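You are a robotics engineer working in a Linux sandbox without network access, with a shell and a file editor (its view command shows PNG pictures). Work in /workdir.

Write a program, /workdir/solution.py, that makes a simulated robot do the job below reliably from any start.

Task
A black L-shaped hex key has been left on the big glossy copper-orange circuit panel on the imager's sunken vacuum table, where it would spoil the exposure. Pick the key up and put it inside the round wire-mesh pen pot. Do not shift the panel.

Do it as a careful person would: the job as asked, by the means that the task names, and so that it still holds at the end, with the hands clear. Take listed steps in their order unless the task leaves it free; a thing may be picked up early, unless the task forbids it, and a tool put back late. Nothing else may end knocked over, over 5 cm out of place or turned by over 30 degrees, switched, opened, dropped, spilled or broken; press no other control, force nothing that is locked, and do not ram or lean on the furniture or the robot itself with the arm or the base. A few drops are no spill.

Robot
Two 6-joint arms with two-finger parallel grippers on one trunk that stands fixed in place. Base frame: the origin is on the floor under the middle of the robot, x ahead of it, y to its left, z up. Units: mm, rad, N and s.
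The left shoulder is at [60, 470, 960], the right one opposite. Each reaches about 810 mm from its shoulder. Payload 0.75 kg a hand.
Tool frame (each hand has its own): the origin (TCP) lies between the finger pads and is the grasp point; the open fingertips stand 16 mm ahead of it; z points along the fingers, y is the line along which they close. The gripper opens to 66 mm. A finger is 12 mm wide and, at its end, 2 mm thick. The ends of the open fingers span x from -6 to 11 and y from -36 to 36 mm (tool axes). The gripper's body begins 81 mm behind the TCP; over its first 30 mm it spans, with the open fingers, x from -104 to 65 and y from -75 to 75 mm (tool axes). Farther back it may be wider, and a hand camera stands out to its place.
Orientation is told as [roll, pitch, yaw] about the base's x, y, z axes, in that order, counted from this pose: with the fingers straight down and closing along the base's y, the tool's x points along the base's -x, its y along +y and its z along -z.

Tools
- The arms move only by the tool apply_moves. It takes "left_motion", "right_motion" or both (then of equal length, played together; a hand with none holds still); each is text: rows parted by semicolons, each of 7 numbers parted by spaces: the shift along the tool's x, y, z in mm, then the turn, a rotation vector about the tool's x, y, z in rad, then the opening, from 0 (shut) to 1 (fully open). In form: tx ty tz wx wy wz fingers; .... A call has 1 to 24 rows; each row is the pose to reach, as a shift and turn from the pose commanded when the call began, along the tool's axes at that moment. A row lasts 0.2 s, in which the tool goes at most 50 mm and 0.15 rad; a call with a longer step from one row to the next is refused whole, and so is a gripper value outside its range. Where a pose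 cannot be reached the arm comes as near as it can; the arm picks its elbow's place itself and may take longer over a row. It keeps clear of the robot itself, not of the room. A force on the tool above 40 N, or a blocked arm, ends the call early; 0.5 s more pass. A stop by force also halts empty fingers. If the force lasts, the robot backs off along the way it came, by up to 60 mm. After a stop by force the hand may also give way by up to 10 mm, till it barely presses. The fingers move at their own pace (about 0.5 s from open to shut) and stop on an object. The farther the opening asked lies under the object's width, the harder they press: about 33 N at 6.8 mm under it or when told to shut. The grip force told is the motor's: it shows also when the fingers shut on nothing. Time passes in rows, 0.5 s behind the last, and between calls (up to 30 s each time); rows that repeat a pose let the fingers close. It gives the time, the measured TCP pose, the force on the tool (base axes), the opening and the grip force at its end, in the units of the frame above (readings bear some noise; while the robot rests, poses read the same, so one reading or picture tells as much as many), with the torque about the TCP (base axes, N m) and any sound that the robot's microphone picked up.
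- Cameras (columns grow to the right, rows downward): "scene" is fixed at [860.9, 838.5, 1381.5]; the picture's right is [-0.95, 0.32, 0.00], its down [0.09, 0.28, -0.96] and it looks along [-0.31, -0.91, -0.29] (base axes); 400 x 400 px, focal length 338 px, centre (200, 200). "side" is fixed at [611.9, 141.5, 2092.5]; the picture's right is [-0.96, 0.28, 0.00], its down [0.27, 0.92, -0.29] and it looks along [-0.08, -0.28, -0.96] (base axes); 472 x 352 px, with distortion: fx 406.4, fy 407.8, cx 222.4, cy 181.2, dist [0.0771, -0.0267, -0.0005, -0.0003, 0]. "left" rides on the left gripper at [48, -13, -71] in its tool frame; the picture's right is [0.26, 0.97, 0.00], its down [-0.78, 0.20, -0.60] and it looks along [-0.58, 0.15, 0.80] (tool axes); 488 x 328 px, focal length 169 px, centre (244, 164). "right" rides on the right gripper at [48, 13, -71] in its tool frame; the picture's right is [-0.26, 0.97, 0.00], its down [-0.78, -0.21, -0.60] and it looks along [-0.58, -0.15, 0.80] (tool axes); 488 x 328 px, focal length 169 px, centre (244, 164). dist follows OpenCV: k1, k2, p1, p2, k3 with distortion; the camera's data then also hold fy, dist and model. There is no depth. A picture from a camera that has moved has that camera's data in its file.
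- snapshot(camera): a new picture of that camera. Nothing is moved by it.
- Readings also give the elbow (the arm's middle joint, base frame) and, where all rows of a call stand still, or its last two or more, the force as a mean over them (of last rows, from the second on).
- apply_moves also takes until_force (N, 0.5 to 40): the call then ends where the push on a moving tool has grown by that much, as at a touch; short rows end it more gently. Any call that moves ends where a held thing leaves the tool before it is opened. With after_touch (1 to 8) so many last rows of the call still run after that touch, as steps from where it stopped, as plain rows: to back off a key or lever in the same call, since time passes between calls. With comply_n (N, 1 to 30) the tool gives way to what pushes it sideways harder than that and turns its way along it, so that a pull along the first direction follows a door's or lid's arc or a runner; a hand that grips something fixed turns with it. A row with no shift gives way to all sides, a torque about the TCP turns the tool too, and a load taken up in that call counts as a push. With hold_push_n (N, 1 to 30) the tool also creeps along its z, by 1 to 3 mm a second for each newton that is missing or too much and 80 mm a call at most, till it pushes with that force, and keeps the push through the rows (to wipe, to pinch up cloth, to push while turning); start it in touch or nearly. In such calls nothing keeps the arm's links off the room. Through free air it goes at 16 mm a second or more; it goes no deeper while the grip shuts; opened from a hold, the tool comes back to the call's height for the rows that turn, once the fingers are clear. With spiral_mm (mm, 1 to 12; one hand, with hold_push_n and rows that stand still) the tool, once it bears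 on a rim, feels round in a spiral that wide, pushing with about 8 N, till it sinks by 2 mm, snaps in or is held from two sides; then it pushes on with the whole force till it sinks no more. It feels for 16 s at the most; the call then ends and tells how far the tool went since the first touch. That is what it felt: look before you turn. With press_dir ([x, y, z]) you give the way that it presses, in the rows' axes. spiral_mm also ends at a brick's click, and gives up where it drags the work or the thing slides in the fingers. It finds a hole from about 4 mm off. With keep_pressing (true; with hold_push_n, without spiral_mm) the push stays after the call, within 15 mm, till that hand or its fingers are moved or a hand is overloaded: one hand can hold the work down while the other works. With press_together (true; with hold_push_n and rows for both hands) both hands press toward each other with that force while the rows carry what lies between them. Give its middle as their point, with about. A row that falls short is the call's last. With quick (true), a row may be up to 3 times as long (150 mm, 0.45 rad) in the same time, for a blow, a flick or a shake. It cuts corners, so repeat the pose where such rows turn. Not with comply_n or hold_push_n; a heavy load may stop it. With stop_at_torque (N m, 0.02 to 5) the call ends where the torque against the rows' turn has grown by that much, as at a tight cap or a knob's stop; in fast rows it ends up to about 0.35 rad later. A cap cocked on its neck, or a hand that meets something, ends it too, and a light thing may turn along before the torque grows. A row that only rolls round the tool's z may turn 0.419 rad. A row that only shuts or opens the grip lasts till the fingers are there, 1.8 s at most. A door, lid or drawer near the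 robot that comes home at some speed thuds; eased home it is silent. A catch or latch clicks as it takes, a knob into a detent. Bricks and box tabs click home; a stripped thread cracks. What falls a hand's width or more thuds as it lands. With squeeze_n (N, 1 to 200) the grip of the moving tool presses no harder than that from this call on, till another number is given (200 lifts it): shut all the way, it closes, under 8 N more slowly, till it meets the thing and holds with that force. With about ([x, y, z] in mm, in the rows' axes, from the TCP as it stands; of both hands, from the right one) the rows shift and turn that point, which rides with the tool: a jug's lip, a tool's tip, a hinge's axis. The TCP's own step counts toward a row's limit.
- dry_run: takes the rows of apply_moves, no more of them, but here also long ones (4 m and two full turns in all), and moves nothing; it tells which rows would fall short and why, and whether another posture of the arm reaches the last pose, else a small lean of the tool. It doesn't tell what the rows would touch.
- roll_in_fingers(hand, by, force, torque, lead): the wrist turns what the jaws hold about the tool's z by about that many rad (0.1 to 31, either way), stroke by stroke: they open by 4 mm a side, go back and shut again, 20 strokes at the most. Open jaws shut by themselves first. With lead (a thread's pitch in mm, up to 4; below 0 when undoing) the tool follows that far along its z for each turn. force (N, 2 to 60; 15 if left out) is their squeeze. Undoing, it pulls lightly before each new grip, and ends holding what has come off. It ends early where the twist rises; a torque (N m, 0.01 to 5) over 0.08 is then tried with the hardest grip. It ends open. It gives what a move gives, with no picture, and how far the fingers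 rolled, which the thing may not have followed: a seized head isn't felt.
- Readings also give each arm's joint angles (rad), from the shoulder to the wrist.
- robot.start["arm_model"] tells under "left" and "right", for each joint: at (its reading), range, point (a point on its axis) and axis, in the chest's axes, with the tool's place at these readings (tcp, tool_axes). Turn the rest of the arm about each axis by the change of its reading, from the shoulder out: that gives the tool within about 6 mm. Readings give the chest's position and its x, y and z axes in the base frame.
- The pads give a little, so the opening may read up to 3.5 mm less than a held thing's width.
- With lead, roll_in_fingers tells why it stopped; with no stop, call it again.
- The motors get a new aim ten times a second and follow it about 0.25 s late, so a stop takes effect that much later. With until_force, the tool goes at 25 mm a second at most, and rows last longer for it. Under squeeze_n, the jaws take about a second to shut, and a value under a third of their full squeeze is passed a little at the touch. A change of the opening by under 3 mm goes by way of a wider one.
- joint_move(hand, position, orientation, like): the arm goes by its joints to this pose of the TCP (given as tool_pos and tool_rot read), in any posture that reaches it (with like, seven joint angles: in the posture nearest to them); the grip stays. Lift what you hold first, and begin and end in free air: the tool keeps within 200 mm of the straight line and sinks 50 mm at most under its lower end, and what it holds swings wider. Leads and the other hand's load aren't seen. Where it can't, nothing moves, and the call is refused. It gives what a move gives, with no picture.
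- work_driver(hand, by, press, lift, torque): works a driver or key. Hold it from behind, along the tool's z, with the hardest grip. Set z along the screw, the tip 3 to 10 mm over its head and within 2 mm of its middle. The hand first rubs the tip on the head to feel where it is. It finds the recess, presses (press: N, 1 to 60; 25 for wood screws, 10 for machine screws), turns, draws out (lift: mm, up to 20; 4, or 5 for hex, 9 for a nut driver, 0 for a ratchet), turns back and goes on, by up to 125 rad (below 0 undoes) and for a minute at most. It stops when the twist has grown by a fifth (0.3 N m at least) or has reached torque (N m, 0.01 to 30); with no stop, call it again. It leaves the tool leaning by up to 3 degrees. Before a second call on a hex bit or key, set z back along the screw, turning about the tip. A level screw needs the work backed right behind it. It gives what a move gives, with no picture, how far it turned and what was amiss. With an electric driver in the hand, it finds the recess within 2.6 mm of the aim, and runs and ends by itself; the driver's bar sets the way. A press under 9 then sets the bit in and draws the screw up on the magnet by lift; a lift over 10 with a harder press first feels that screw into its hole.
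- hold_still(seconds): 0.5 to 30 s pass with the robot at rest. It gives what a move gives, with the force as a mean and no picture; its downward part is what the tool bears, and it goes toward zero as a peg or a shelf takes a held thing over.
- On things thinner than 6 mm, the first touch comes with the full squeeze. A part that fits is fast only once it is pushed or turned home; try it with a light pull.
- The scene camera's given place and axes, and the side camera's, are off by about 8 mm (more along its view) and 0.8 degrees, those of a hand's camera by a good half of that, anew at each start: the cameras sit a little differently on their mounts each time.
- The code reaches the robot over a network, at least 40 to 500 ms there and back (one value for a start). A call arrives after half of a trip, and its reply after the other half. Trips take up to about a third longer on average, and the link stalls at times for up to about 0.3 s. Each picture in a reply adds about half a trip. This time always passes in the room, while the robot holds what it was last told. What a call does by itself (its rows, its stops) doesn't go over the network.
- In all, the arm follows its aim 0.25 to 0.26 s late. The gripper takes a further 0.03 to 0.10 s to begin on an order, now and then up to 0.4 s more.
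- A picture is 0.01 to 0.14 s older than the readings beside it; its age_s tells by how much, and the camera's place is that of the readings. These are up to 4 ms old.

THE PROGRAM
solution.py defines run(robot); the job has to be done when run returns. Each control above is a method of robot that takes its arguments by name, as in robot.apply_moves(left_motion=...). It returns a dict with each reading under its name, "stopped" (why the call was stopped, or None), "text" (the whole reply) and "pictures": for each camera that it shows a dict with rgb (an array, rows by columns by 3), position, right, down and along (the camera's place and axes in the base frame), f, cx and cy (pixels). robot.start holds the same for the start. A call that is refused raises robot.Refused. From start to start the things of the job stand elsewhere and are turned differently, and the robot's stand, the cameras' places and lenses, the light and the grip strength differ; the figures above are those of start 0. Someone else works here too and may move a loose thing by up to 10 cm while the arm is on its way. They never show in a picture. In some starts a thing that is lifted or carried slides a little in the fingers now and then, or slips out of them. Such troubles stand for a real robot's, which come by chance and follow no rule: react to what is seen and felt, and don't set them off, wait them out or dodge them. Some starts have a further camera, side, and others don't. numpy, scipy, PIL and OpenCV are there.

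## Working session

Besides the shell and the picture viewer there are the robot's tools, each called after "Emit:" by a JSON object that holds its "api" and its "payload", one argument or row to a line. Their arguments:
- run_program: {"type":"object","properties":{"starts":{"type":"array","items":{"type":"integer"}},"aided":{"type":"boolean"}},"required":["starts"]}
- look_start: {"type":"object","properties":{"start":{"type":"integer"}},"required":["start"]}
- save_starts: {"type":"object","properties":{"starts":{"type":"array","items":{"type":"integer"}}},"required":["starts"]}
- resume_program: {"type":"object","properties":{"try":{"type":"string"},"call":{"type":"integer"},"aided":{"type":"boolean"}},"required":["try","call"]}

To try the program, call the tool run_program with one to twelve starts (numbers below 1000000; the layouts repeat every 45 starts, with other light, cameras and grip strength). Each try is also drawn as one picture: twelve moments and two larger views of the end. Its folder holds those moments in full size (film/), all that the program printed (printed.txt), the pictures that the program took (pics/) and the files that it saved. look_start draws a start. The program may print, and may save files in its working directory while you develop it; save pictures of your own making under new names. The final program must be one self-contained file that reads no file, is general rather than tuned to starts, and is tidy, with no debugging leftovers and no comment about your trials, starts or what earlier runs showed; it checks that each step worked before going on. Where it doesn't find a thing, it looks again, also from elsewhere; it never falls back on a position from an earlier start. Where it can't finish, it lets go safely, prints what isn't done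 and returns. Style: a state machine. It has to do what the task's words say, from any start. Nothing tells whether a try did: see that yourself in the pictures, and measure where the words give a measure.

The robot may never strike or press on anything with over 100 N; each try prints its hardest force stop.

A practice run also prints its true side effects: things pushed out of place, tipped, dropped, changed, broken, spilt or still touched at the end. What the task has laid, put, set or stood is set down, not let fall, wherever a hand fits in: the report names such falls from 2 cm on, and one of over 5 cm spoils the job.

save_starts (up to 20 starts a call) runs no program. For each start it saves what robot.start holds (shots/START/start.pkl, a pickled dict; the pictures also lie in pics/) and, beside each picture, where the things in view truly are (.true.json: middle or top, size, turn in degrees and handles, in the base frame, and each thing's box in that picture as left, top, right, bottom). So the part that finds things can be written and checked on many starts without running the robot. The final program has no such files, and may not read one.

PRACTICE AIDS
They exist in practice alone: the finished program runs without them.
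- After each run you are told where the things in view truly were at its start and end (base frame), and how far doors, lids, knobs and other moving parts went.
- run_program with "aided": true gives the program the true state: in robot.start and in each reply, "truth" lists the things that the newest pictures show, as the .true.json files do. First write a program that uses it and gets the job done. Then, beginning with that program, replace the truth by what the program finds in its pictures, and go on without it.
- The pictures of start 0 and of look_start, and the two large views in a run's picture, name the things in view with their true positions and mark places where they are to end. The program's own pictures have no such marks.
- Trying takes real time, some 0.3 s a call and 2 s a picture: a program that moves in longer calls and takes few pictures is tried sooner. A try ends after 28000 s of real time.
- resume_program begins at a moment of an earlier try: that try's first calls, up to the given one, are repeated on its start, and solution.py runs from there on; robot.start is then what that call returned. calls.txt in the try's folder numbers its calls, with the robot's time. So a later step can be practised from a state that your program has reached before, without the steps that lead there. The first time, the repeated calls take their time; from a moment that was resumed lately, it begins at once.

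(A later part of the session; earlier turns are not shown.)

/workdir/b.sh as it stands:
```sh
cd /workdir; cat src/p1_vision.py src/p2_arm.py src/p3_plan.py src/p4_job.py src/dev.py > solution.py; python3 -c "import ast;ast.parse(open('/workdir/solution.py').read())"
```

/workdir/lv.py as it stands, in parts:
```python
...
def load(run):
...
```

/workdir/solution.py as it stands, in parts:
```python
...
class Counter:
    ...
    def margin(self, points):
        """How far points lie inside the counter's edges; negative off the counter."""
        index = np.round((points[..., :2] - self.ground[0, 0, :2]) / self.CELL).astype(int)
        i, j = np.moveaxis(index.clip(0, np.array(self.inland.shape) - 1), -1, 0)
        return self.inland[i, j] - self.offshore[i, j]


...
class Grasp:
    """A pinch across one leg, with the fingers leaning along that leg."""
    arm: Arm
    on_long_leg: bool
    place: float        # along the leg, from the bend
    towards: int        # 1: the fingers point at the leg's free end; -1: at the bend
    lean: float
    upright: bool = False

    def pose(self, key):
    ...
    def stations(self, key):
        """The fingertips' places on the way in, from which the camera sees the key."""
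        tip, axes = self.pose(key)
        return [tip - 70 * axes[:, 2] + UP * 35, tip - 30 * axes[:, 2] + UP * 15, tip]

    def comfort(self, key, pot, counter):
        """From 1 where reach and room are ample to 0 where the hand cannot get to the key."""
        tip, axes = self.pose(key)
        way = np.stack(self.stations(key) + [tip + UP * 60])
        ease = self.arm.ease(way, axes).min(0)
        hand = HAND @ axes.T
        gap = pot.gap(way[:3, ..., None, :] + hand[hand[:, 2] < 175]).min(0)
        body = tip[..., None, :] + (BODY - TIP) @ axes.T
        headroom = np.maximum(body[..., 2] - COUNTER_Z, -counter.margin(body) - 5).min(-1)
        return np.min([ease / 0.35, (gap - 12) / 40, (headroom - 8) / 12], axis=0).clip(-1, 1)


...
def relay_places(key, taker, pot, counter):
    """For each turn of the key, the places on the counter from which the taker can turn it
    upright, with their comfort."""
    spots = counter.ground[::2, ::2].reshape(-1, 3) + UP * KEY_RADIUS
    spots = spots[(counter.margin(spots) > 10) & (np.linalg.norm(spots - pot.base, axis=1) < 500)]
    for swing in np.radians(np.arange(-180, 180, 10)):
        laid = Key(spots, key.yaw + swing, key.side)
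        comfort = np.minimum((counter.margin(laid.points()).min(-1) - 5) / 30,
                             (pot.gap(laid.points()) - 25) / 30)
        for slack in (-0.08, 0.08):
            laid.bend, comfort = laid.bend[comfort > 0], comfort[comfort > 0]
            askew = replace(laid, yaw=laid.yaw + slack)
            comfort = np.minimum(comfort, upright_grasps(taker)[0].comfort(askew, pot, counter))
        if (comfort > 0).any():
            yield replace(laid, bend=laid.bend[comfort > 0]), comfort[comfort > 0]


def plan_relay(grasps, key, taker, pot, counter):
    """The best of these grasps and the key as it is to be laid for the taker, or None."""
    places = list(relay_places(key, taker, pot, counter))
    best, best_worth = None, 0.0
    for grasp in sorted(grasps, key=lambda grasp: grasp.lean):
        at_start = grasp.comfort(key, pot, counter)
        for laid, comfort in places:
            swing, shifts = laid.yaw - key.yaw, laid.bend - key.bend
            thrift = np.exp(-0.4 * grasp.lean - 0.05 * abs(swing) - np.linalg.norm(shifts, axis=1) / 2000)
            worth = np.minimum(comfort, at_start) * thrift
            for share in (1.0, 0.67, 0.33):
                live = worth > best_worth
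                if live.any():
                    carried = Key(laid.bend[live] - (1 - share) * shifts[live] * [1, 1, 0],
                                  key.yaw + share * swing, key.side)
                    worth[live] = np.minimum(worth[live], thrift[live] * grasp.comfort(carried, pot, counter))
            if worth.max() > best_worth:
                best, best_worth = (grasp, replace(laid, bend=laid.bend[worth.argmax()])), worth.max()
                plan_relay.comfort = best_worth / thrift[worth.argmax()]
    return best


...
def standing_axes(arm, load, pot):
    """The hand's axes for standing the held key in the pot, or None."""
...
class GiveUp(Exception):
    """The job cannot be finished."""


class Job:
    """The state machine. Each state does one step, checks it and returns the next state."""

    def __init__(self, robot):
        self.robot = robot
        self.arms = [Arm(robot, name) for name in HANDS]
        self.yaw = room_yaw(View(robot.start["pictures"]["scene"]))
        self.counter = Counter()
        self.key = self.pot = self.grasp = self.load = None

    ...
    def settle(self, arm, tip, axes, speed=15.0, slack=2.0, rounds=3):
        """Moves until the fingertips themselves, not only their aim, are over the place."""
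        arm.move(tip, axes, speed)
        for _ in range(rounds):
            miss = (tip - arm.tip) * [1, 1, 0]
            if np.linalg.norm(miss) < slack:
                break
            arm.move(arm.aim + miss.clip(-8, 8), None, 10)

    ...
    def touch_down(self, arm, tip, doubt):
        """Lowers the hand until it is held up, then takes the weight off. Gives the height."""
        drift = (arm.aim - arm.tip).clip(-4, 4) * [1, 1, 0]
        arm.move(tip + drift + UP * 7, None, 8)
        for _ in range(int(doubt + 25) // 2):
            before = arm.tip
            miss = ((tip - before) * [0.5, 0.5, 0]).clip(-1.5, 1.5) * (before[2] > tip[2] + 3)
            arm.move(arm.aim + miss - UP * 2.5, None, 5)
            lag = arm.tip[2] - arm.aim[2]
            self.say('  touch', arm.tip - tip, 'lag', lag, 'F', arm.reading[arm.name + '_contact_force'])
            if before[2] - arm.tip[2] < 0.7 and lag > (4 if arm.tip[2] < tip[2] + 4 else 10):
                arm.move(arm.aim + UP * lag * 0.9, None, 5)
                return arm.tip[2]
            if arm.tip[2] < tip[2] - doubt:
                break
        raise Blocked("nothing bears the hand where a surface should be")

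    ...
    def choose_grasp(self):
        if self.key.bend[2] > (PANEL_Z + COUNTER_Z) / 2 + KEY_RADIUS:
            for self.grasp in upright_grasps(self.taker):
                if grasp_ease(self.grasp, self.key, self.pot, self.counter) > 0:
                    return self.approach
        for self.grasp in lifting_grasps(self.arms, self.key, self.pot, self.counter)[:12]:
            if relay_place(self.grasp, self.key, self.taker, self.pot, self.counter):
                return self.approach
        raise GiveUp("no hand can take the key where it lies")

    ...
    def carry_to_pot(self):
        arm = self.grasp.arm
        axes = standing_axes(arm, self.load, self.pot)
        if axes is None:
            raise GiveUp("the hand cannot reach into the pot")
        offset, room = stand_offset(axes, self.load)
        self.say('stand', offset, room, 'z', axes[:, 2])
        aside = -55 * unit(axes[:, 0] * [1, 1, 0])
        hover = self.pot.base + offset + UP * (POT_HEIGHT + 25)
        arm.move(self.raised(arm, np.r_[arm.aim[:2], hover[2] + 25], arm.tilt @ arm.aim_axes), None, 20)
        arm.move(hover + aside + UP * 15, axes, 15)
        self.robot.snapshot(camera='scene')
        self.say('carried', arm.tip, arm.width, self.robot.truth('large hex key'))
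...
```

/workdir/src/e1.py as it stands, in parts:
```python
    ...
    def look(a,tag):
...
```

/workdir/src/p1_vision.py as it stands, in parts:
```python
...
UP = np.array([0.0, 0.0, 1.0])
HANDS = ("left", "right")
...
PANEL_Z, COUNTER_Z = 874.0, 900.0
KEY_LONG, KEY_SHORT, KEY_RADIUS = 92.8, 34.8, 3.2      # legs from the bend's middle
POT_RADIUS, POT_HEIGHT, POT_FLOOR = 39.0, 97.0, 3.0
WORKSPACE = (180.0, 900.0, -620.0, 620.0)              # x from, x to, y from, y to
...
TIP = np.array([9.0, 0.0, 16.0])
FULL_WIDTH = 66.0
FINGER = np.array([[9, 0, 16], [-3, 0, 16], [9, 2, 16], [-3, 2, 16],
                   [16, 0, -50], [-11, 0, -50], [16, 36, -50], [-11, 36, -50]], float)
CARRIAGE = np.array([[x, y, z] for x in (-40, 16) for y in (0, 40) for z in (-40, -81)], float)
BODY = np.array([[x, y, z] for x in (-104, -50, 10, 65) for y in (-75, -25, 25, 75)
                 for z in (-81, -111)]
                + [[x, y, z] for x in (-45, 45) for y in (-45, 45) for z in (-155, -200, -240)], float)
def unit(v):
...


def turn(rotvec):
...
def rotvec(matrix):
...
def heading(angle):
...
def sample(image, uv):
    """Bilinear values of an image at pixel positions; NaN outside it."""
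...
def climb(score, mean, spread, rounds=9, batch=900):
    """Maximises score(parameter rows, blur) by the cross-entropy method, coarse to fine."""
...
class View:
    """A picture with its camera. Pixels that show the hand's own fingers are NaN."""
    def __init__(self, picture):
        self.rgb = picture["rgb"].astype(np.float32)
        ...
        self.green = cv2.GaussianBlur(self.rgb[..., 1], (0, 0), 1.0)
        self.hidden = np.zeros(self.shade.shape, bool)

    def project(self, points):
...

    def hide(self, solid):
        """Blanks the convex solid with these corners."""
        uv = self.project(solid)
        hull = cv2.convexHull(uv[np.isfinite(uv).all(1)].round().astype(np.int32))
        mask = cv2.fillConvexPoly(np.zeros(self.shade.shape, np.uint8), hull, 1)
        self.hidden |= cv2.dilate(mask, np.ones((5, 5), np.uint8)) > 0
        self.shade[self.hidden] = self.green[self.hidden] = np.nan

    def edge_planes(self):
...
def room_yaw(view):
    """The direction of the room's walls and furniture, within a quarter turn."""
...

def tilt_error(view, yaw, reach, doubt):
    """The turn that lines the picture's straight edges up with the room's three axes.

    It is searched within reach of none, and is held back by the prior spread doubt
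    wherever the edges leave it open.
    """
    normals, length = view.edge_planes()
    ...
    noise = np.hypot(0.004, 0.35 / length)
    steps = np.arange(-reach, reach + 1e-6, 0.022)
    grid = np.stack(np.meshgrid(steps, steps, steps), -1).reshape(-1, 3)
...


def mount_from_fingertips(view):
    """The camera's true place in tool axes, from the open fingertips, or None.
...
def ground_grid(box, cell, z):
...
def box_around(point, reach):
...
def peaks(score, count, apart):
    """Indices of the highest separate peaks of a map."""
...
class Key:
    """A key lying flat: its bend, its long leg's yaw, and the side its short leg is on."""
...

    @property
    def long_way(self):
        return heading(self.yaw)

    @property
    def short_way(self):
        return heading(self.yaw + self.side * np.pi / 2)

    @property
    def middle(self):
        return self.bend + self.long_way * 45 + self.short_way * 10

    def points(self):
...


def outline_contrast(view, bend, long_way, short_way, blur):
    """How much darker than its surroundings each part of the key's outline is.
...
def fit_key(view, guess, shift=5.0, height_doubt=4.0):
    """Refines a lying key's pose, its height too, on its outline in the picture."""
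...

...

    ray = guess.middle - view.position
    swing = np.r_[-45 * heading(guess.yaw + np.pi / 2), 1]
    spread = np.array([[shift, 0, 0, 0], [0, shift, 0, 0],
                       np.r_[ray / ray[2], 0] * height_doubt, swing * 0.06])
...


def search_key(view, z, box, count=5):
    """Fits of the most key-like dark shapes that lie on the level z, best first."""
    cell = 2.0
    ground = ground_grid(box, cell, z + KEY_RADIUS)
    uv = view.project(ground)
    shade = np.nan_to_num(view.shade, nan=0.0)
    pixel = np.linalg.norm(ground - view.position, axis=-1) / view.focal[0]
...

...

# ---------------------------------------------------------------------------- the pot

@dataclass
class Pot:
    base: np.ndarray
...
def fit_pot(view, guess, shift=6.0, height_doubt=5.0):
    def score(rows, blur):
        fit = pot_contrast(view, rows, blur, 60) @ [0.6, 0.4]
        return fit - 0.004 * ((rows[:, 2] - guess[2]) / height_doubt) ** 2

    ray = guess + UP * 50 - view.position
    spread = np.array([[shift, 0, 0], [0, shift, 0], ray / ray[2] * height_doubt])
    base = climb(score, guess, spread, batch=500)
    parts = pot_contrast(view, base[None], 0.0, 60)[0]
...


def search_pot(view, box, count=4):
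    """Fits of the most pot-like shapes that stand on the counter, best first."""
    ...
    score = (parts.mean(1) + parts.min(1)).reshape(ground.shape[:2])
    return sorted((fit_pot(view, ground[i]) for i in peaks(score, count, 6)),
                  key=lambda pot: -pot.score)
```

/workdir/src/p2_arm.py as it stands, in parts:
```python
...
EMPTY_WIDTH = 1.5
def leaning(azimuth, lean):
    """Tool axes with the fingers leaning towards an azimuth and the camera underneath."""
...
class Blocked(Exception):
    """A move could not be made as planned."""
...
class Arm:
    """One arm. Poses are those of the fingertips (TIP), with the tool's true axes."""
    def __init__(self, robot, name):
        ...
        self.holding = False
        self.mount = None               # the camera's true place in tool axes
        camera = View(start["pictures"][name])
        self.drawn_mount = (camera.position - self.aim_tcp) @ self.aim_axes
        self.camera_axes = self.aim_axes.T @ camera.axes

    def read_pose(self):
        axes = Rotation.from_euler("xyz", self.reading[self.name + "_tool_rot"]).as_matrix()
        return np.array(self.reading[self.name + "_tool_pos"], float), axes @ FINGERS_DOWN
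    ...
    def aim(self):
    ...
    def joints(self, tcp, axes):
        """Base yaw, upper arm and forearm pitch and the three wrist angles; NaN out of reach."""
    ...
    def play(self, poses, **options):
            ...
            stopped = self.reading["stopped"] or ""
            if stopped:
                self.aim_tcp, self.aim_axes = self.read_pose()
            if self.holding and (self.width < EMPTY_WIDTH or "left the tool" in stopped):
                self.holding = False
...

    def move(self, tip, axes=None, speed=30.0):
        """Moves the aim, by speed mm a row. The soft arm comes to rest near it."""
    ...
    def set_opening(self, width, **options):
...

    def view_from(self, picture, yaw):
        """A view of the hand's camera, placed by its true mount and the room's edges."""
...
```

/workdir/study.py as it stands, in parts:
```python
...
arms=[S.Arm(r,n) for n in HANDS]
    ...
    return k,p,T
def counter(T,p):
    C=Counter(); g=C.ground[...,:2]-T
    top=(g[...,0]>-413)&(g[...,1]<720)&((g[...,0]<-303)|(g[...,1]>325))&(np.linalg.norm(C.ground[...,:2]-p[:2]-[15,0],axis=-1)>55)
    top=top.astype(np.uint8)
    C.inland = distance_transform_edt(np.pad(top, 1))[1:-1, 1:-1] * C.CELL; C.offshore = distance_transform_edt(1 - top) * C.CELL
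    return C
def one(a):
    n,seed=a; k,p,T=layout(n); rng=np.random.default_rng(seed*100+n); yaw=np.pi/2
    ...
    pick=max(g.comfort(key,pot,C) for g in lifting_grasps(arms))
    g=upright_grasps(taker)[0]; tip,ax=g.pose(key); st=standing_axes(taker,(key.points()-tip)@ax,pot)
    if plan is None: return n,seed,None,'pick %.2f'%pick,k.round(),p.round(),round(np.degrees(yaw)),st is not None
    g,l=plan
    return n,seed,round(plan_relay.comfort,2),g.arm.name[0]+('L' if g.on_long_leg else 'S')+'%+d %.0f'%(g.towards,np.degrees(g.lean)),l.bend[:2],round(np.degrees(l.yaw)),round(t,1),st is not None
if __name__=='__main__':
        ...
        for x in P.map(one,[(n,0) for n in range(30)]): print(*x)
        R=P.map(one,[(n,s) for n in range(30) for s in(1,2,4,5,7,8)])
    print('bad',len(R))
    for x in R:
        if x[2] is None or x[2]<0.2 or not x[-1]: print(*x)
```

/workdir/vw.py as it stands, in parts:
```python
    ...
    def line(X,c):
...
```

View /workdir/v/a.png

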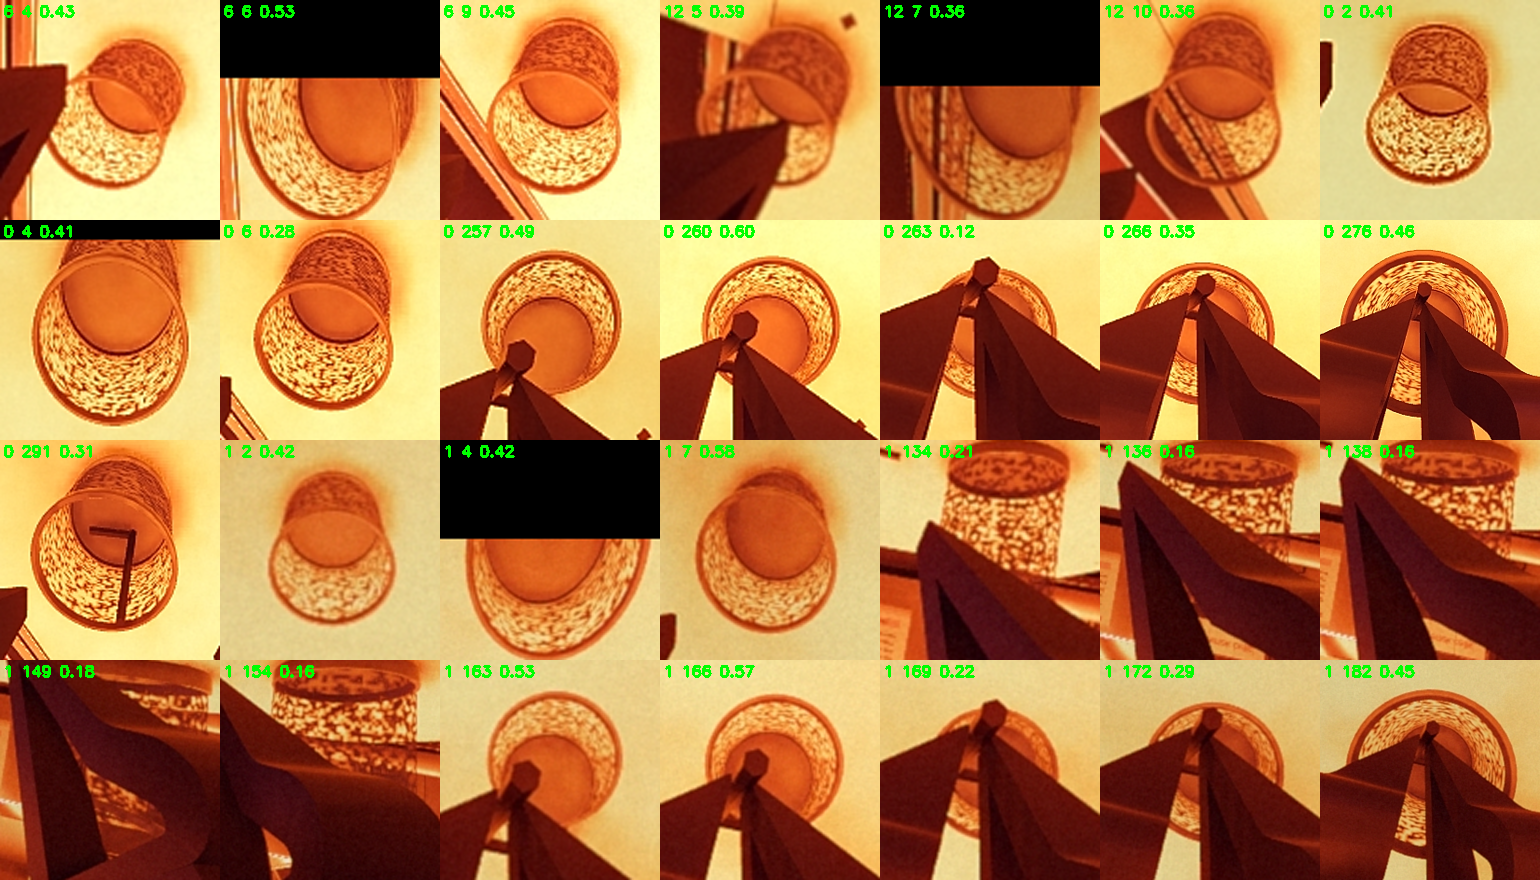

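```bash
cd /workdir && cp -r src src_v1 && python3 - <<'EOF'
s=open('src/p1_vision.py').read()
# search on a ground map instead of one level
s=s.replace('''def search_key(view, z, box, count=5):
    """Fits of the most key-like dark shapes that lie on the level z, best first."""
    cell = 2.0
    ground = ground_grid(box, cell, z + KEY_RADIUS)
    uv = view.project(ground)
''','''def search_key(view, box, counter, count=3):
    """Fits of the most key-like dark shapes that lie within the box, best first."""
    cell = 2.0
    ground = ground_grid(box, cell, 0.0)
    ground[..., 2] = counter.level(ground) + KEY_RADIUS
    uv = view.project(ground)
''')
s=s.replace("    def middle(self):\n        return self.bend + self.long_way * 45","    def middle(self):\n        return self.bend + self.long_way * 45")
s=s.replace('''    @property
    def mouth(self):
        return self.base + UP * POT_HEIGHT
''','''    @property
    def middle(self):
        return self.base + UP * POT_HEIGHT / 2

    @property
    def mouth(self):
        return self.base + UP * POT_HEIGHT

    def rings(self):
        ring = POT_RADIUS * heading(np.arange(16) * np.pi / 8)
        return np.vstack([self.base + ring, self.mouth + ring])
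''')
s=s.replace('''        uv = self.project(solid)
        hull = cv2.convexHull(uv[np.isfinite(uv).all(1)].round().astype(np.int32))
        mask = cv2.fillConvexPoly(np.zeros(self.shade.shape, np.uint8), hull, 1)
        self.hidden |= cv2.dilate(mask, np.ones((5, 5), np.uint8)) > 0
        self.shade[self.hidden] = self.green[self.hidden] = np.nan
''','''        self.hidden |= self.silhouette(solid)
        self.shade[self.hidden] = self.green[self.hidden] = self.grain[self.hidden] = np.nan
''')
s=s.replace('''    def hide(self, solid):
        """Blanks the convex solid with these corners."""
''','''    def silhouette(self, solid):
        """The pixels that the convex solid with these corners covers."""
        uv = self.project(solid)
        uv = uv[np.isfinite(uv).all(1)].clip(-9999, 9999).round().astype(np.int32)
        mask = np.zeros(self.shade.shape, np.uint8)
        if len(uv):
            cv2.fillConvexPoly(mask, cv2.convexHull(uv), 1)
        return cv2.dilate(mask, np.ones((5, 5), np.uint8)) > 0

    def hide(self, solid):
''')
s=s.replace('''        self.hidden = np.zeros(self.shade.shape, bool)
''','''        self.grain = cv2.GaussianBlur(abs(self.shade - cv2.medianBlur(self.shade, 5)), (0, 0), 1.2)
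        self.hidden = np.zeros(self.shade.shape, bool)
''')
s=s.replace('''    ray = guess + UP * 50 - view.position
    spread = np.array([[shift, 0, 0], [0, shift, 0], ray / ray[2] * height_doubt])
    base = climb(score, guess, spread, batch=500)''','''    ray = guess.middle - view.position
    spread = np.array([[shift, 0, 0], [0, shift, 0], ray / ray[2] * height_doubt])
    base = climb(score, guess.base, spread, batch=500)''').replace("((rows[:, 2] - guess[2]) / height_doubt)","((rows[:, 2] - guess.base[2]) / height_doubt)")
s=s.replace("fit_pot(view, ground[i]) for i in peaks(score, count, 6)),\n                  key=lambda pot: -pot.score)","fit_pot(view, Pot(ground[i])) for i in peaks(score, count, 6)),\n                  key=lambda pot: -pot.score)").replace("def search_pot(view, box, count=4)","def search_pot(view, box, count=3)")
s=s.replace('''

# ---------------------------------------------------------------------------- the pot
''','''

# ---------------------------------------------------------------------------- the pot
''')
s+='''

def key_in_pot(view, pot):
    """How clearly the picture shows the key leaning in the pot, its short leg down."""
    def score(rows, blur):
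        bend = pot.base + np.c_[rows[:, :2], np.full(len(rows), POT_FLOOR + KEY_RADIUS)]
        long_way = unit(np.c_[rows[:, 2:4] - rows[:, :2], np.full(len(rows), 80.0)])
        short_way = unit(np.cross(long_way, np.cross(heading(rows[:, 4]), long_way)))
        parts = np.nan_to_num(outline_contrast(view, bend, long_way, short_way, blur))
        return parts[:, :6].mean(1)

    rng = np.random.default_rng(0)
    bends, tops = (heading(rng.uniform(0, 2 * np.pi, 6000))[:, :2] * (POT_RADIUS - KEY_RADIUS)
                   for _ in range(2))
    rows = np.c_[bends * np.sqrt(rng.uniform(0, 1, (6000, 1))), tops, rng.uniform(0, 2 * np.pi, 6000)]
    fits = [climb(score, row, np.diag([3, 3, 3, 3, 0.3]), batch=400)
            for row in rows[np.argsort(-score(rows, 1.0))[:4]]]
    key_in_pot.fit = fits[score(np.array(fits), 0.0).argmax()]
    return float(score(np.array(fits), 0.0).max())
'''
open('src/p1_vision.py','w').write(s)

s=open('src/p2_arm.py').read()
s=s.replace('''        self.mount = None               # the camera's true place in tool axes
        camera = View(start["pictures"][name])
        self.drawn_mount = (camera.position - self.aim_tcp) @ self.aim_axes
        self.camera_axes = self.aim_axes.T @ camera.axes
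''','''        camera = View(start["pictures"][name])
        self.drawn_mount = self.mount = (camera.position - self.aim_tcp) @ self.aim_axes
        self.camera_axes = self.aim_axes.T @ camera.axes
        self.brightest = start["pictures"][name]["rgb"]     # of all pictures with open fingers
        self.last_look = None
''')
a=s.index("            if self.holding and (self.width"); b=s.index("            if stopped:\n                raise Blocked")
s=s[:a]+'''            if "left the tool" in stopped or self.holding and self.width < EMPTY_WIDTH:
                raise Slipped
'''+s[b:]
a=s.index("    def view_from(")
s=s[:a]+'''    def look(self, yaw):
        """A new view of the hand's camera, placed by its true mount and the room's edges."""
        picture = self.robot.snapshot(camera=self.name)["pictures"][self.name]
        if self.width > FULL_WIDTH - 0.5:
            self.calibrate_mount(picture)
        view = View(picture)
        view.position, view.axes = self.mount, self.camera_axes
        for side in (-1, 1):
            for solid in (FINGER, CARRIAGE):
                view.hide((solid + [0, max(self.width, 0) / 2, 0]) * [1, side, 1])
        tcp, read = self.read_pose()
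        doubt = 0.05
        if self.last_look is not None:
            moved = (np.linalg.norm(tcp - self.last_look[0]) / 400
                     + np.linalg.norm(rotvec(self.last_look[1].T @ read)))
            doubt = min(doubt, 0.02 + 0.06 * moved)
        self.last_look = tcp, read
        view.axes = self.tilt @ read @ self.camera_axes
        change = tilt_error(view, yaw, doubt)
        self.tilt, view.axes = change @ self.tilt, change @ view.axes
        view.position = self.tip + self.axes @ (self.mount - TIP)
        return view

    def calibrate_mount(self, picture):
        self.brightest = np.maximum(self.brightest, picture["rgb"])
        view = View(dict(picture, rgb=self.brightest))
        view.position, view.axes = self.drawn_mount, self.camera_axes
        mount = mount_from_fingertips(view)
        if mount is not None:
            self.mount = mount
'''
open('src/p2_arm.py','w').write(s)

s=open('src/p1_vision.py').read()
s=s.replace('''def tilt_error(view, yaw, reach, doubt):
    """The turn that lines the picture's straight edges up with the room's three axes.

    It is searched within reach of none, and is held back by the prior spread doubt
    wherever the edges leave it open.
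    """''','''def tilt_error(view, yaw, doubt):
    """The turn that lines the picture's straight edges up with the room's three axes.

    Wherever the edges leave it open, it is held back by its expected size, doubt.
    """''').replace("steps = np.arange(-reach, reach + 1e-6, 0.022)","steps = np.linspace(-2.7, 2.7, 13) * doubt")
open('src/p1_vision.py','w').write(s)
EOF
cat > src/p3_plan.py <<'EOF'


# ---------------------------------------------------------------------------- planning

GRASP_WIDTH, RELEASE_WIDTH = 34.0, 12.0
UPRIGHT_LEAN = np.radians(45)       # of the hand that will turn the key upright
UPRIGHT_GRIP = KEY_LONG - 15        # where it holds the long leg, from the bend
CARRY_Z = COUNTER_Z + 35
VIEW_Z = COUNTER_Z + POT_HEIGHT + 50
SAFE_Z = COUNTER_Z + POT_HEIGHT + 90
MIN_EASE = 0.1


def fingers(width):
    """Points along the fingers' edges, from the fingertips, in tool axes."""
    edges = np.linspace(FINGER[:4], FINGER[4:], 23).reshape(-1, 3) + [0, width / 2, 0]
    return np.vstack([edges, edges * [1, -1, 1]]) - TIP


OPEN_FINGERS = fingers(GRASP_WIDTH)[::9]
HAND = np.vstack([BODY - TIP, OPEN_FINGERS])


class Counter:
    """A map of the pale counter top, voted for by the views that show it."""
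    CELL = 5.0

    def __init__(self, views, pot=None):
        self.ground = ground_grid(WORKSPACE, self.CELL, COUNTER_Z)
        pale, seen = np.zeros((2,) + self.ground.shape[:2])
        for view in views:
            image = np.where(view.silhouette(pot.rings()), np.nan, view.green) if pot else view.green
            green = sample(image, view.project(self.ground))
            ray = view.position - self.ground
            shown = np.isfinite(green) & (unit(ray)[..., 2] > 0.4)
            if shown.sum() > 50:
                weight = shown / np.linalg.norm(ray, axis=-1)
                pale += weight * (green > 0.8 * max(np.percentile(green[shown], 90), 190))
                seen += weight
        top = pale > 0.6 * seen
        if pot:
            top |= pot.gap(self.ground[..., None, :]) < np.where(seen > 0, 10, 60)
        top = top.astype(np.uint8)
        for operation, size in ((cv2.MORPH_CLOSE, 3), (cv2.MORPH_OPEN, 9), (cv2.MORPH_CLOSE, 7)):
            top = cv2.morphologyEx(top, operation, np.ones((size, size), np.uint8))
        patches = cv2.connectedComponents(top)[1]
        areas = np.bincount(patches.ravel(), top.ravel())
        top = areas[patches] > 0.15 * areas.max()
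        self.inland = self.CELL * (distance_transform_edt(np.pad(top, 1))[1:-1, 1:-1]
                                   - distance_transform_edt(~top))

    def margin(self, points):
        """How far points lie inside the counter's edges; negative off the counter."""
        index = np.round((points[..., :2] - self.ground[0, 0, :2]) / self.CELL).astype(int)
        i, j = np.moveaxis(index.clip(0, np.array(self.inland.shape) - 1), -1, 0)
        return self.inland[i, j]

    def level(self, points):
        return np.where(self.margin(points) > 0, COUNTER_Z, PANEL_Z)


@dataclass
class Grasp:
    """A pinch across one leg, with the fingers leaning along that leg."""
    arm: Arm
    on_long_leg: bool
    place: float        # along the leg, from the bend
    towards: int        # 1: the fingers point at the leg's free end; -1: at the bend
    lean: float
    skew: float = 0.0   # how far the closing fingers will swing the key round
    upright: bool = False

    def leg(self, key):
        return key.long_way if self.on_long_leg else key.short_way

    def gripped(self, key):
        """The key as it lies once the fingers have closed on it."""
        swung = replace(key, yaw=key.yaw + self.skew)
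        return replace(swung, bend=key.bend + (self.leg(key) - self.leg(swung)) * self.place)

    def pose(self, key):
        key = self.gripped(key)
        way = self.leg(key) * self.towards
        slope = np.tan(self.lean)
        pad_middle = (min(12 * np.cos(self.lean), 3 / slope) - 3 * slope) / 2
        tip = key.bend + self.leg(key) * self.place - way * pad_middle - UP * KEY_RADIUS
        return tip, leaning(np.arctan2(way[1], way[0]), self.lean)

    def stations(self, key):
        """The fingertips' places on the way in, from which the camera sees the key."""
        tip, axes = self.pose(key)
        return [tip - 70 * axes[:, 2] + UP * 35, tip - 30 * axes[:, 2] + UP * 15, tip]

    def comfort(self, key, pot, counter):
        """From 1 where reach and room are ample to 0 where the hand cannot get to the key."""
        tip, axes = self.pose(key)
        way = np.stack(self.stations(key) + [tip + UP * 60])
        ease = self.arm.ease(way, axes).min(0)
        hand = HAND @ axes.T
        gap = pot.gap(way[:3, ..., None, :] + hand[hand[:, 2] < 175]).min(0)
        sunken = tip[..., 2].max() < (PANEL_Z + COUNTER_Z) / 2
        low = tip[..., None, :] + (hand if sunken else hand[:len(BODY)])
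        headroom = np.maximum(low[..., 2] - COUNTER_Z, -counter.margin(low)).min(-1)
        return np.min([ease / 0.35, (gap - 12) / 40, (headroom - 8) / 12], axis=0).clip(-1, 1)


def upright_grasps(arm):
    return [Grasp(arm, True, UPRIGHT_GRIP, -1, UPRIGHT_LEAN + np.radians(more), skew, True)
            for skew in (0, -0.15, 0.15) for more in (0, -6, 5)]


def lifting_grasps(arms):
    return [Grasp(arm, on_long_leg, place, towards, lean, skew) for arm in arms
            for on_long_leg, place in ((True, 32.0), (False, 22.0)) for towards in (1, -1)
            for lean in np.radians(np.arange(19, 53, 3)) for skew in (0, -0.2, 0.2, -0.4, 0.4)]


def relay_places(key, taker, pot, counter):
    """For each turn of the key, the places on the counter from which the taker can turn it
    upright, with their comfort."""
    spots = counter.ground[::2, ::2].reshape(-1, 3) + UP * KEY_RADIUS
    spots = spots[(counter.margin(spots) > 10) & (np.linalg.norm(spots - pot.base, axis=1) < 500)]
    for swing in np.radians(np.arange(-180, 180, 10)):
        laid = Key(spots, key.yaw + swing, key.side)
        comfort = np.minimum((counter.margin(laid.points()).min(-1) - 5) / 30,
                             (pot.gap(laid.points()) - 25) / 30)
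        for slack in (-0.08, 0.08):
            live = comfort > 0
            if live.any():
                askew = Key(spots[live], laid.yaw + slack, key.side)
                comfort[live] = np.minimum(comfort[live],
                                           upright_grasps(taker)[0].comfort(askew, pot, counter))
        if (comfort > 0).any():
            yield replace(laid, bend=spots[comfort > 0]), comfort[comfort > 0]


def plan_relay(grasps, key, taker, pot, counter):
    """The best of these grasps and the key as it is to be laid for the taker, or None."""
    def awkwardness(grasp):
        return 0.4 * grasp.lean + 2 * abs(grasp.skew)

    places = list(relay_places(key, taker, pot, counter))
    best, best_worth = None, 0.0
    for grasp in sorted(grasps, key=awkwardness):
        at_start = grasp.comfort(key, pot, counter)
        if at_start * np.exp(-awkwardness(grasp)) <= best_worth:
            continue
        held, hold = grasp.gripped(key), replace(grasp, skew=0.0)
        for laid, comfort in places:
            swing, shifts = laid.yaw - held.yaw, (laid.bend - held.bend) * [1, 1, 0]
            thrift = np.exp(-awkwardness(grasp) - 0.05 * abs(swing)
                            - np.linalg.norm(shifts, axis=1) / 2000)
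            worth = np.minimum(comfort, at_start) * thrift
            for to_go in (0.0, 0.33, 0.67):
                live = worth > best_worth
                if live.any():
                    carried = Key((laid.bend - to_go * shifts)[live], laid.yaw - to_go * swing, key.side)
                    worth[live] = np.minimum(worth[live],
                                             thrift[live] * hold.comfort(carried, pot, counter))
            if worth.max() > best_worth:
                best, best_worth = (grasp, replace(laid, bend=laid.bend[worth.argmax()])), worth.max()
    return best


def stand_offset(axes, load):
    """The fingertips' offset from the pot's base with the key standing on its floor,
    and the room that then remains to the wall."""
    key, hand = load @ axes.T, fingers(RELEASE_WIDTH) @ axes.T
    height = POT_FLOOR + KEY_RADIUS - key[:, 2].min()
    inside = hand[hand[:, 2] + height < POT_HEIGHT + 2]
    rounded = (key[:, None] + KEY_RADIUS * heading(np.arange(8) * np.pi / 4)).reshape(-1, 3)
    (x, y), radius = cv2.minEnclosingCircle(np.vstack([rounded, inside])[:, :2].astype(np.float32))
    return np.array([-x, -y, height]), POT_RADIUS - 1.5 - radius


def over_mouth(axes, load, pot, height):
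    """The fingertips' place with the key's short leg centred at this height over the rim."""
    foot = load[[0, -1]] @ axes.T
    return pot.mouth + UP * (height + KEY_RADIUS - foot[:, 2].min()) - foot.mean(0) * [1, 1, 0]


def sighting_place(axes, load, pot):
    """A place short of the pot from which the camera sees it past the fingers."""
    return over_mouth(axes, load, pot, 35) - 50 * unit(axes[:, 2] * [1, 1, 0])


def plan_insertion(arm, load, pot):
    """The hand's axes over the pot and inside it, or None.

    Where the pot is far, the hand comes in flatter and rights itself on the way down.
    """
    best, best_worth = None, -15.0
    wrist_now = arm.joints(arm.aim_tcp, arm.aim_axes)[5]
    shapes = [(lean, roll) + stand_offset(turn([roll, 0, 0]) @ leaning(0, -lean), load)
              for lean in np.radians(np.arange(20, 56, 4)) for roll in np.radians(np.arange(-18, 19, 6))]
    for lean, roll, offset, room in sorted(shapes, key=lambda shape: -shape[3]):
        for azimuth in np.radians(np.arange(0, 360, 10)):
            spin = turn(UP * azimuth)
            tip, inside = pot.base + spin @ offset, spin @ turn([roll, 0, 0]) @ leaning(0, -lean)
            for flatter in (0.0, 0.15, 0.3, 0.45):
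                worth = min(room, 12) - 12 * flatter
                if worth <= best_worth or arm.ease(tip, inside) < MIN_EASE:
                    break
                above = inside @ turn([0, -flatter, 0])
                way = np.array([over_mouth(above, load, pot, 45), sighting_place(above, load, pot)])
                ease = min(arm.ease(way, above).min(), arm.ease(tip + UP * 20, inside))
                twist = abs(arm.joints(tip - inside @ TIP, inside)[5] - wrist_now)
                worth -= 50 * max(0.3 - ease, 0) + 0.7 * np.nan_to_num(twist)
                if ease > 0 and worth > best_worth:
                    best, best_worth = (above, inside), worth
    return best


def viewing_pose(arm, point, leans=(25, 32, 39, 46, 53, 60, 18, 11, 4), swing=0.0):
    """A pose above the pot's height from which the fingers leave the point in view, or None."""
    away = point - arm.shoulder
    for lean in np.radians(leans):
        axes = leaning(np.arctan2(away[1], away[0]) + swing, lean)
        sight, camera = axes @ unit(np.array([-0.2, 0, 1])), axes @ (arm.mount - TIP)
        distance = max(240, (point[2] - camera[2] - VIEW_Z) / sight[2])
        tip = point - distance * sight - camera
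        if arm.ease(tip, axes) > 0.2:
            return tip, axes
    return None


def way_up(arm, tip, axes, height):
    """Places from the tip up to a height, drawn inward where the arm would not reach them."""
    inward = np.arange(0, 200, 5)[:, None] * unit((arm.shoulder - tip) * [1, 1, 0])
    count = int(np.ceil((height - tip[2]) / 70))
    lines = [np.r_[tip[:2], z] + inward for z in np.linspace(tip[2], height, max(count, 0) + 1)[1:]]
    places = [line[np.argmax(arm.ease(line, axes) > MIN_EASE)] for line in lines]
    upright = sum(np.allclose(place[:2], tip[:2]) for place in places)
    return places[max(upright - 1, 0):]


def likeliest_places(sightings):
    """The places of things seen in several views, those with the most support first."""
    places = np.array([thing.middle for thing in sightings]).reshape(-1, 3)
    scores = np.array([max(thing.score, 0) for thing in sightings])
    near = np.linalg.norm((places[:, None] - places)[..., :2], axis=-1) < 50
    while scores.any():
        group = near[(near @ scores ** 2 * (scores > 0)).argmax()] & (scores > 0)
        yield np.average(places[group], 0, scores[group] ** 2)
        scores[group] = 0
EOF
cat > src/p4_job.py <<'EOF'


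# ---------------------------------------------------------------------------- the job

KEY_SEEN, KEY_FAINT, KEY_STANDS, POT_SEEN = 0.45, 0.3, 0.45, 0.3      # least scores of the fits
MAX_STEPS, MAX_SETBACKS = 80, 8


class GiveUp(Exception):
    """The job cannot be finished."""


class Job:
    """The state machine. Each state does one step, checks it and returns the next state."""

    def __init__(self, robot):
        self.robot = robot
        self.arms = [Arm(robot, name) for name in HANDS]
        self.fixed_cameras = [name for name in robot.start["pictures"] if name not in HANDS]
        self.yaw = room_yaw(View(robot.start["pictures"]["scene"]))
        self.overviews = []
        self.counter = self.pot = self.key = None
        self.lead = None                # where to look for the key first
        self.grasp = self.laid = None   # the planned grasp, and where it will lay the key
        self.load = None                # the held key's points, from the fingertips in tool axes
        self.insertion = None
        self.setbacks = 0

    @property
    def holder(self):
        return next((arm for arm in self.arms if arm.holding), None)

    def nearest_arm(self, point):
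        return min(self.arms, key=lambda arm: np.linalg.norm(arm.shoulder - point))

    # ---- moving

    def travel(self, arm, tip, axes):
        """Takes a hand to a pose, with the other one out of its way."""
        for other in self.arms:
            if other is not arm:
                self.park(other)
        self.fly(arm, np.array(tip, float), axes)

    def fly(self, arm, tip, axes):
        """Takes a hand to a pose, over everything that stands on the station."""
        self.withdraw(arm, SAFE_Z)
        way = way_up(arm, tip, axes, SAFE_Z)[::-1] + [tip]
        for place in way:
            arm.move(place, axes, 40 if place is way[0] and not arm.holding else 22)

    @staticmethod
    def withdraw(arm, height):
        for place in way_up(arm, arm.aim, arm.tilt @ arm.aim_axes, height):
            arm.move(place, None, 22)

    def park(self, arm):
        home = arm.shoulder + [240, 0, 200]
        if np.linalg.norm(arm.aim - home) > 40:
            self.fly(arm, home, leaning(0, 0))

    @staticmethod
    def settle(arm, tip, axes, rounds=2):
        """Moves until the fingertips themselves, not only their aim, are over the place."""
        arm.move(tip, axes, 15)
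        for _ in range(rounds):
            miss = (tip - arm.tip) * [1, 1, 0]
            if np.linalg.norm(miss) > 2:
                arm.move(arm.aim + miss.clip(-8, 8), None, 10)

    @staticmethod
    def rise(arm, height):
        """Raises the fingertips to a height; the soft arm hangs well under a rising aim."""
        for extra in (15, 3, 3):
            if arm.tip[2] < height - 4:
                goal = arm.aim[2] + height - arm.tip[2] + extra
                for place in way_up(arm, arm.aim, arm.tilt @ arm.aim_axes, goal):
                    arm.move(place, None, 10)

    @staticmethod
    def touch_down(arm, tip, doubt):
        """Lowers the hand until something bears it, then takes the weight off."""
        drift = (arm.aim - arm.tip).clip(-4, 4) * [1, 1, 0]
        arm.move(tip + drift + UP * 7, None, 8)
        for _ in range(int(doubt + 25) // 2):
            before = arm.tip
            miss = ((tip - before) * [0.5, 0.5, 0]).clip(-1.5, 1.5) * (before[2] > tip[2] + 3)
            arm.move(arm.aim + miss - UP * 2.5, None, 5)
            lag = arm.tip[2] - arm.aim[2]
            if before[2] - arm.tip[2] < 0.7 and lag > (4 if arm.tip[2] < tip[2] + 4 else 10):
                arm.move(arm.aim + UP * lag * 0.9, None, 5)
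                return
            if arm.tip[2] < tip[2] - doubt:
                break
        raise Blocked("nothing bears the hand where a surface should be")

    def set_down(self, laid):
        """Lays the held key flat on the surface, lets go and lifts the hand."""
        arm = self.holder
        tip, axes = self.grasp.pose(laid)
        self.rise(arm, CARRY_Z)
        arm.move(np.r_[tip[:2], arm.aim[2]], axes, 15)
        arm.look(self.yaw)
        arm.move(np.r_[tip[:2], CARRY_Z], axes, 12)
        self.touch_down(arm, tip, 16)
        arm.holding, self.key, self.lead = False, laid, laid.middle
        arm.set_opening(20)
        self.rise(arm, CARRY_Z)

    # ---- looking

    def look_at(self, point, **options):
        """A hand camera's view of the point, or None where no hand gets to see it."""
        arm = self.holder or self.nearest_arm(point)
        pose = viewing_pose(arm, point, **options)
        if pose is None:
            return None
        if not arm.holding:
            arm.opening = 1.0
        self.travel(arm, *pose)
        return arm.look(self.yaw)

    def places_to_look(self, lead, search):
        """The last known place, then what the wide views suggest, then the whole workspace."""
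        if lead is not None:
            yield lead, 0.0
            yield lead, 0.5
        views = [View(self.robot.snapshot(camera=name)["pictures"][name]) for name in self.fixed_cameras]
        views += self.overviews * (lead is None)
        likely = list(likeliest_places([thing for view in views for thing in search(view, REACHABLE)]))
        scan = list(ground_grid(REACHABLE, 170, COUNTER_Z)[1:, 1:].reshape(-1, 3) - [85, 85, 0])
        middle = lead if lead is not None else likely[0] if likely else scan[0]
        scan.sort(key=lambda point: np.linalg.norm(point - middle))
        for point, swing in [(p, s) for s in (0.0, -0.5) for p in likely[:3]] + [(p, 0.0) for p in scan]:
            yield point, swing

    def seek(self, lead, search, least_score):
        """Looks closely at one place after another until the search finds its thing."""
        for point, swing in self.places_to_look(lead, search):
            view = self.look_at(point, swing=swing)
            found = search(view, box_around(point, 160)) if view else []
            if found and found[0].score > least_score:
                return found[0]
        return None

    def refit_key(self, view, shift, height_doubt):
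        """The key in a new view: where it was, unless it shows better somewhere near."""
        key = fit_key(view, self.key, shift, height_doubt)
        if key.score < KEY_SEEN:
            for other in search_key(view, box_around(key.middle, 160), self.counter)[:1]:
                if other.score > max(KEY_SEEN, key.score + 0.15):
                    return other
        return key

    def key_has_moved(self, key):
        return key.side != self.key.side or np.abs(key.points() - self.key.points()).max() > 22

    # ---- states

    def survey(self):
        """Each hand's camera looks over its half of the station."""
        self.overviews = []
        for arm in self.arms:
            arm.opening = 1.0
            for x, z, lean in ((300, 1150, 0), (460, 1130, 18)):
                self.travel(arm, [x, arm.sign * 190, z], leaning(0, np.radians(lean)))
                self.overviews.append(arm.look(self.yaw))
        self.counter = Counter(self.overviews)
        return self.find_pot

    def find_pot(self):
        pot = self.seek(self.pot and self.pot.middle, search_pot, POT_SEEN)
        if pot is None:
            raise GiveUp("the pen pot was not found")
        if self.pot is None:
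            self.counter = Counter(self.overviews, pot)
        self.pot = pot
        return self.carry_to_pot if self.holder else self.find_key

    def find_key(self):
        self.key = self.seek(self.lead, lambda view, box: search_key(view, box, self.counter), KEY_SEEN)
        if self.key is None:
            raise GiveUp("the hex key was not found")
        self.lead = self.key.middle
        return self.choose_grasp

    def choose_grasp(self):
        """Takes the key for the pot if it lies right for that; else plans to lay it so."""
        taker = self.nearest_arm(self.pot.base)
        if self.counter.margin(self.key.middle) > 0:
            for self.grasp in upright_grasps(taker):
                if self.grasp.comfort(self.key, self.pot, self.counter) > 0.15:
                    return self.approach
        plan = plan_relay(lifting_grasps(self.arms), self.key, taker, self.pot, self.counter)
        if plan is None:
            raise GiveUp("no hand can take the key where it lies")
        self.grasp, self.laid = plan
        return self.approach

    def approach(self):
        """Steers the open fingers in by sight."""
        grasp, arm = self.grasp, self.grasp.arm
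        arm.opening = GRASP_WIDTH / FULL_WIDTH
        self.travel(arm, grasp.stations(self.key)[0], grasp.pose(self.key)[1])
        for step, (shift, height_doubt) in enumerate(((8, 6), (3, 4), (3, 4))):
            if step:
                self.settle(arm, grasp.stations(self.key)[1], grasp.pose(self.key)[1], 1)
            key = self.refit_key(arm.look(self.yaw), shift, height_doubt)
            if key.score < KEY_FAINT:
                return self.find_key
            moved = self.key_has_moved(key)
            self.key, self.lead = key, key.middle
            if moved:
                return self.choose_grasp
        return self.pinch

    def pinch(self):
        """Sets the fingertips on the surface on both sides of the key and closes them."""
        grasp, arm = self.grasp, self.grasp.arm
        tip, axes = grasp.pose(self.key)
        self.settle(arm, np.r_[tip[:2], arm.aim[2] - 8], axes, 1)
        self.touch_down(arm, tip, 14)
        key = self.refit_key(arm.look(self.yaw), 2, 2)
        if key.score > KEY_SEEN and self.key_has_moved(key):
            self.key, self.lead = key, key.middle
            self.rise(arm, CARRY_Z)
            return self.choose_grasp
        arm.set_opening(0)
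        if not EMPTY_WIDTH < arm.width < 3 * KEY_RADIUS:
            raise Blocked("the fingers did not close on the key")
        self.key, self.grasp = grasp.gripped(self.key), replace(grasp, skew=0.0)
        self.load = (self.key.points() - tip) @ axes
        arm.holding = True
        self.rise(arm, CARRY_Z)
        return self.carry_to_pot if grasp.upright else self.lay_down

    def lay_down(self):
        arm = self.holder
        self.set_down(self.laid)
        arm.move(self.grasp.stations(self.key)[0], None, 20)
        key = self.refit_key(arm.look(self.yaw), 6, 5)
        if key.score < KEY_SEEN:
            return self.find_key
        self.key, self.lead = key, key.middle
        return self.choose_grasp

    def carry_to_pot(self):
        """Turns the key upright and brings it to just short of the pot."""
        arm = self.holder
        self.insertion = plan_insertion(arm, self.load, self.pot)
        if self.insertion is None:
            raise GiveUp("the hand cannot reach into the pot")
        place = sighting_place(self.insertion[0], self.load, self.pot)
        self.withdraw(arm, place[2] + 15)
        arm.move(place + UP * 15, self.insertion[0], 15)
        found = search_pot(arm.look(self.yaw), box_around(self.pot.base, 130))
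        if not found or found[0].score < POT_SEEN:
            return self.find_pot
        moved = np.linalg.norm((found[0].base - self.pot.base)[:2]) > 25
        self.pot = found[0]
        return self.carry_to_pot if moved else self.stand_in_pot

    def stand_in_pot(self):
        """Lowers the key's short leg through the mouth to the floor, and lets go."""
        arm = self.holder
        above, inside = self.insertion
        self.settle(arm, sighting_place(above, self.load, self.pot), above, 0)
        pot = fit_pot(arm.look(self.yaw), self.pot, 4)
        if pot.score < POT_SEEN:
            return self.carry_to_pot
        self.pot = pot
        self.settle(arm, over_mouth(above, self.load, pot, 30), above)
        arm.look(self.yaw)
        self.settle(arm, over_mouth(above, self.load, pot, -15), above, 1)
        tip = pot.base + stand_offset(inside, self.load)[0]
        self.settle(arm, tip + UP * 30, inside, 1)
        pot = fit_pot(arm.look(self.yaw), pot, 3)
        if pot.score < POT_SEEN / 2:
            self.rise(arm, over_mouth(arm.axes, self.load, self.pot, 20)[2])
            return self.carry_to_pot
        tip = pot.base + stand_offset(arm.axes, self.load)[0]
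        self.touch_down(arm, tip, 20)
        arm.holding, self.lead = False, pot.base
        arm.set_opening(RELEASE_WIDTH)
        self.rise(arm, pot.mouth[2] + 50)
        return self.check

    def check(self):
        """Looks down into the pot for the key."""
        for swing in (0.0, 0.6):
            view = self.look_at(self.pot.middle, leans=range(4, 60, 7), swing=swing)
            if view and key_in_pot(view, fit_pot(view, self.pot)) > KEY_STANDS:
                return None
        return self.find_key

    def recover(self):
        """After a slip or a blocked move: frees the hands and takes the job up again."""
        self.setbacks += 1
        if self.setbacks > MAX_SETBACKS:
            raise GiveUp("too many moves went wrong")
        if self.holder:
            self.rise(self.holder, CARRY_Z)
            return self.carry_to_pot if self.grasp.upright else self.lay_down
        for arm in self.arms:
            if arm.width < RELEASE_WIDTH:
                arm.set_opening(RELEASE_WIDTH)
            self.rise(arm, CARRY_Z)
        return self.survey if self.counter is None else self.find_key if self.pot else self.find_pot

    def work(self):
        state = self.survey
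        for _ in range(MAX_STEPS):
            try:
                state = state()
            except Slipped:
                if self.holder:
                    self.lead = np.r_[self.holder.tip[:2], COUNTER_Z]
                    self.holder.holding = False
                state = self.recover
            except (Blocked, self.robot.Refused):
                state = self.recover
            if state is None:
                return
        raise GiveUp("the key would not go into the pot")

    def clear_hands(self):
        """Puts a key that is still held back where it was taken, and parks both arms."""
        if self.holder:
            tip, axes = self.grasp.pose(self.key)
            self.fly(self.holder, np.r_[tip[:2], CARRY_Z], axes)
            self.set_down(self.key)
        for arm in self.arms:
            self.park(arm)


def run(robot):
    job = Job(robot)
    try:
        job.work()
        print("The hex key stands in the pen pot.")
    except GiveUp as reason:
        print("Not done: the hex key is not in the pen pot; %s." % reason)
    try:
        job.clear_hands()
    except (Blocked, Slipped, robot.Refused) as trouble:
        print("Not done: the arms are not parked. %s" % trouble)
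EOF
sed -i 's/^WORKSPACE = .*/WORKSPACE = (180.0, 900.0, -620.0, 620.0)              # x from, x to, y from, y to\nREACHABLE = (220.0, 830.0, -500.0, 530.0)/' src/p1_vision.py
cat > src/dev.py <<'EOF'


import pickle as _pk, time as _tm, traceback as _tb
_LOG = []
def _note(*a): _LOG.append(('note', a, {}))
def _say(*a): _note('say', ' '.join(str(np.round(x, 2)) if isinstance(x, (float, np.ndarray, np.floating)) else str(x) for x in a))
class _Spy:
    def __init__(s, robot):
        s._r = robot; s.start = robot.start; s.Refused = robot.Refused; _LOG.append(('start', {}, robot.start))
    def __getattr__(s, name):
        def call(**kw):
            r = getattr(s._r, name)(**kw); _LOG.append((name, kw, r)); return r
        return call
def _truth(name):
    for _, _, r in _LOG[::-1]:
        for x in r.get('truth') or []:
            if x['name'] == name: return x
def _wrap(owner, name, after, before=None):
    f = owner[name] if isinstance(owner, dict) else getattr(owner, name)
    static = not isinstance(owner, dict) and isinstance(owner.__dict__[name], staticmethod)
    def g(*a, **k):
        if before: before(*a)
        t = _tm.process_time()
        try: r = f(*a, **k)
        except Exception as e:
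            _say('EXC', name, repr(e)[:200]); raise
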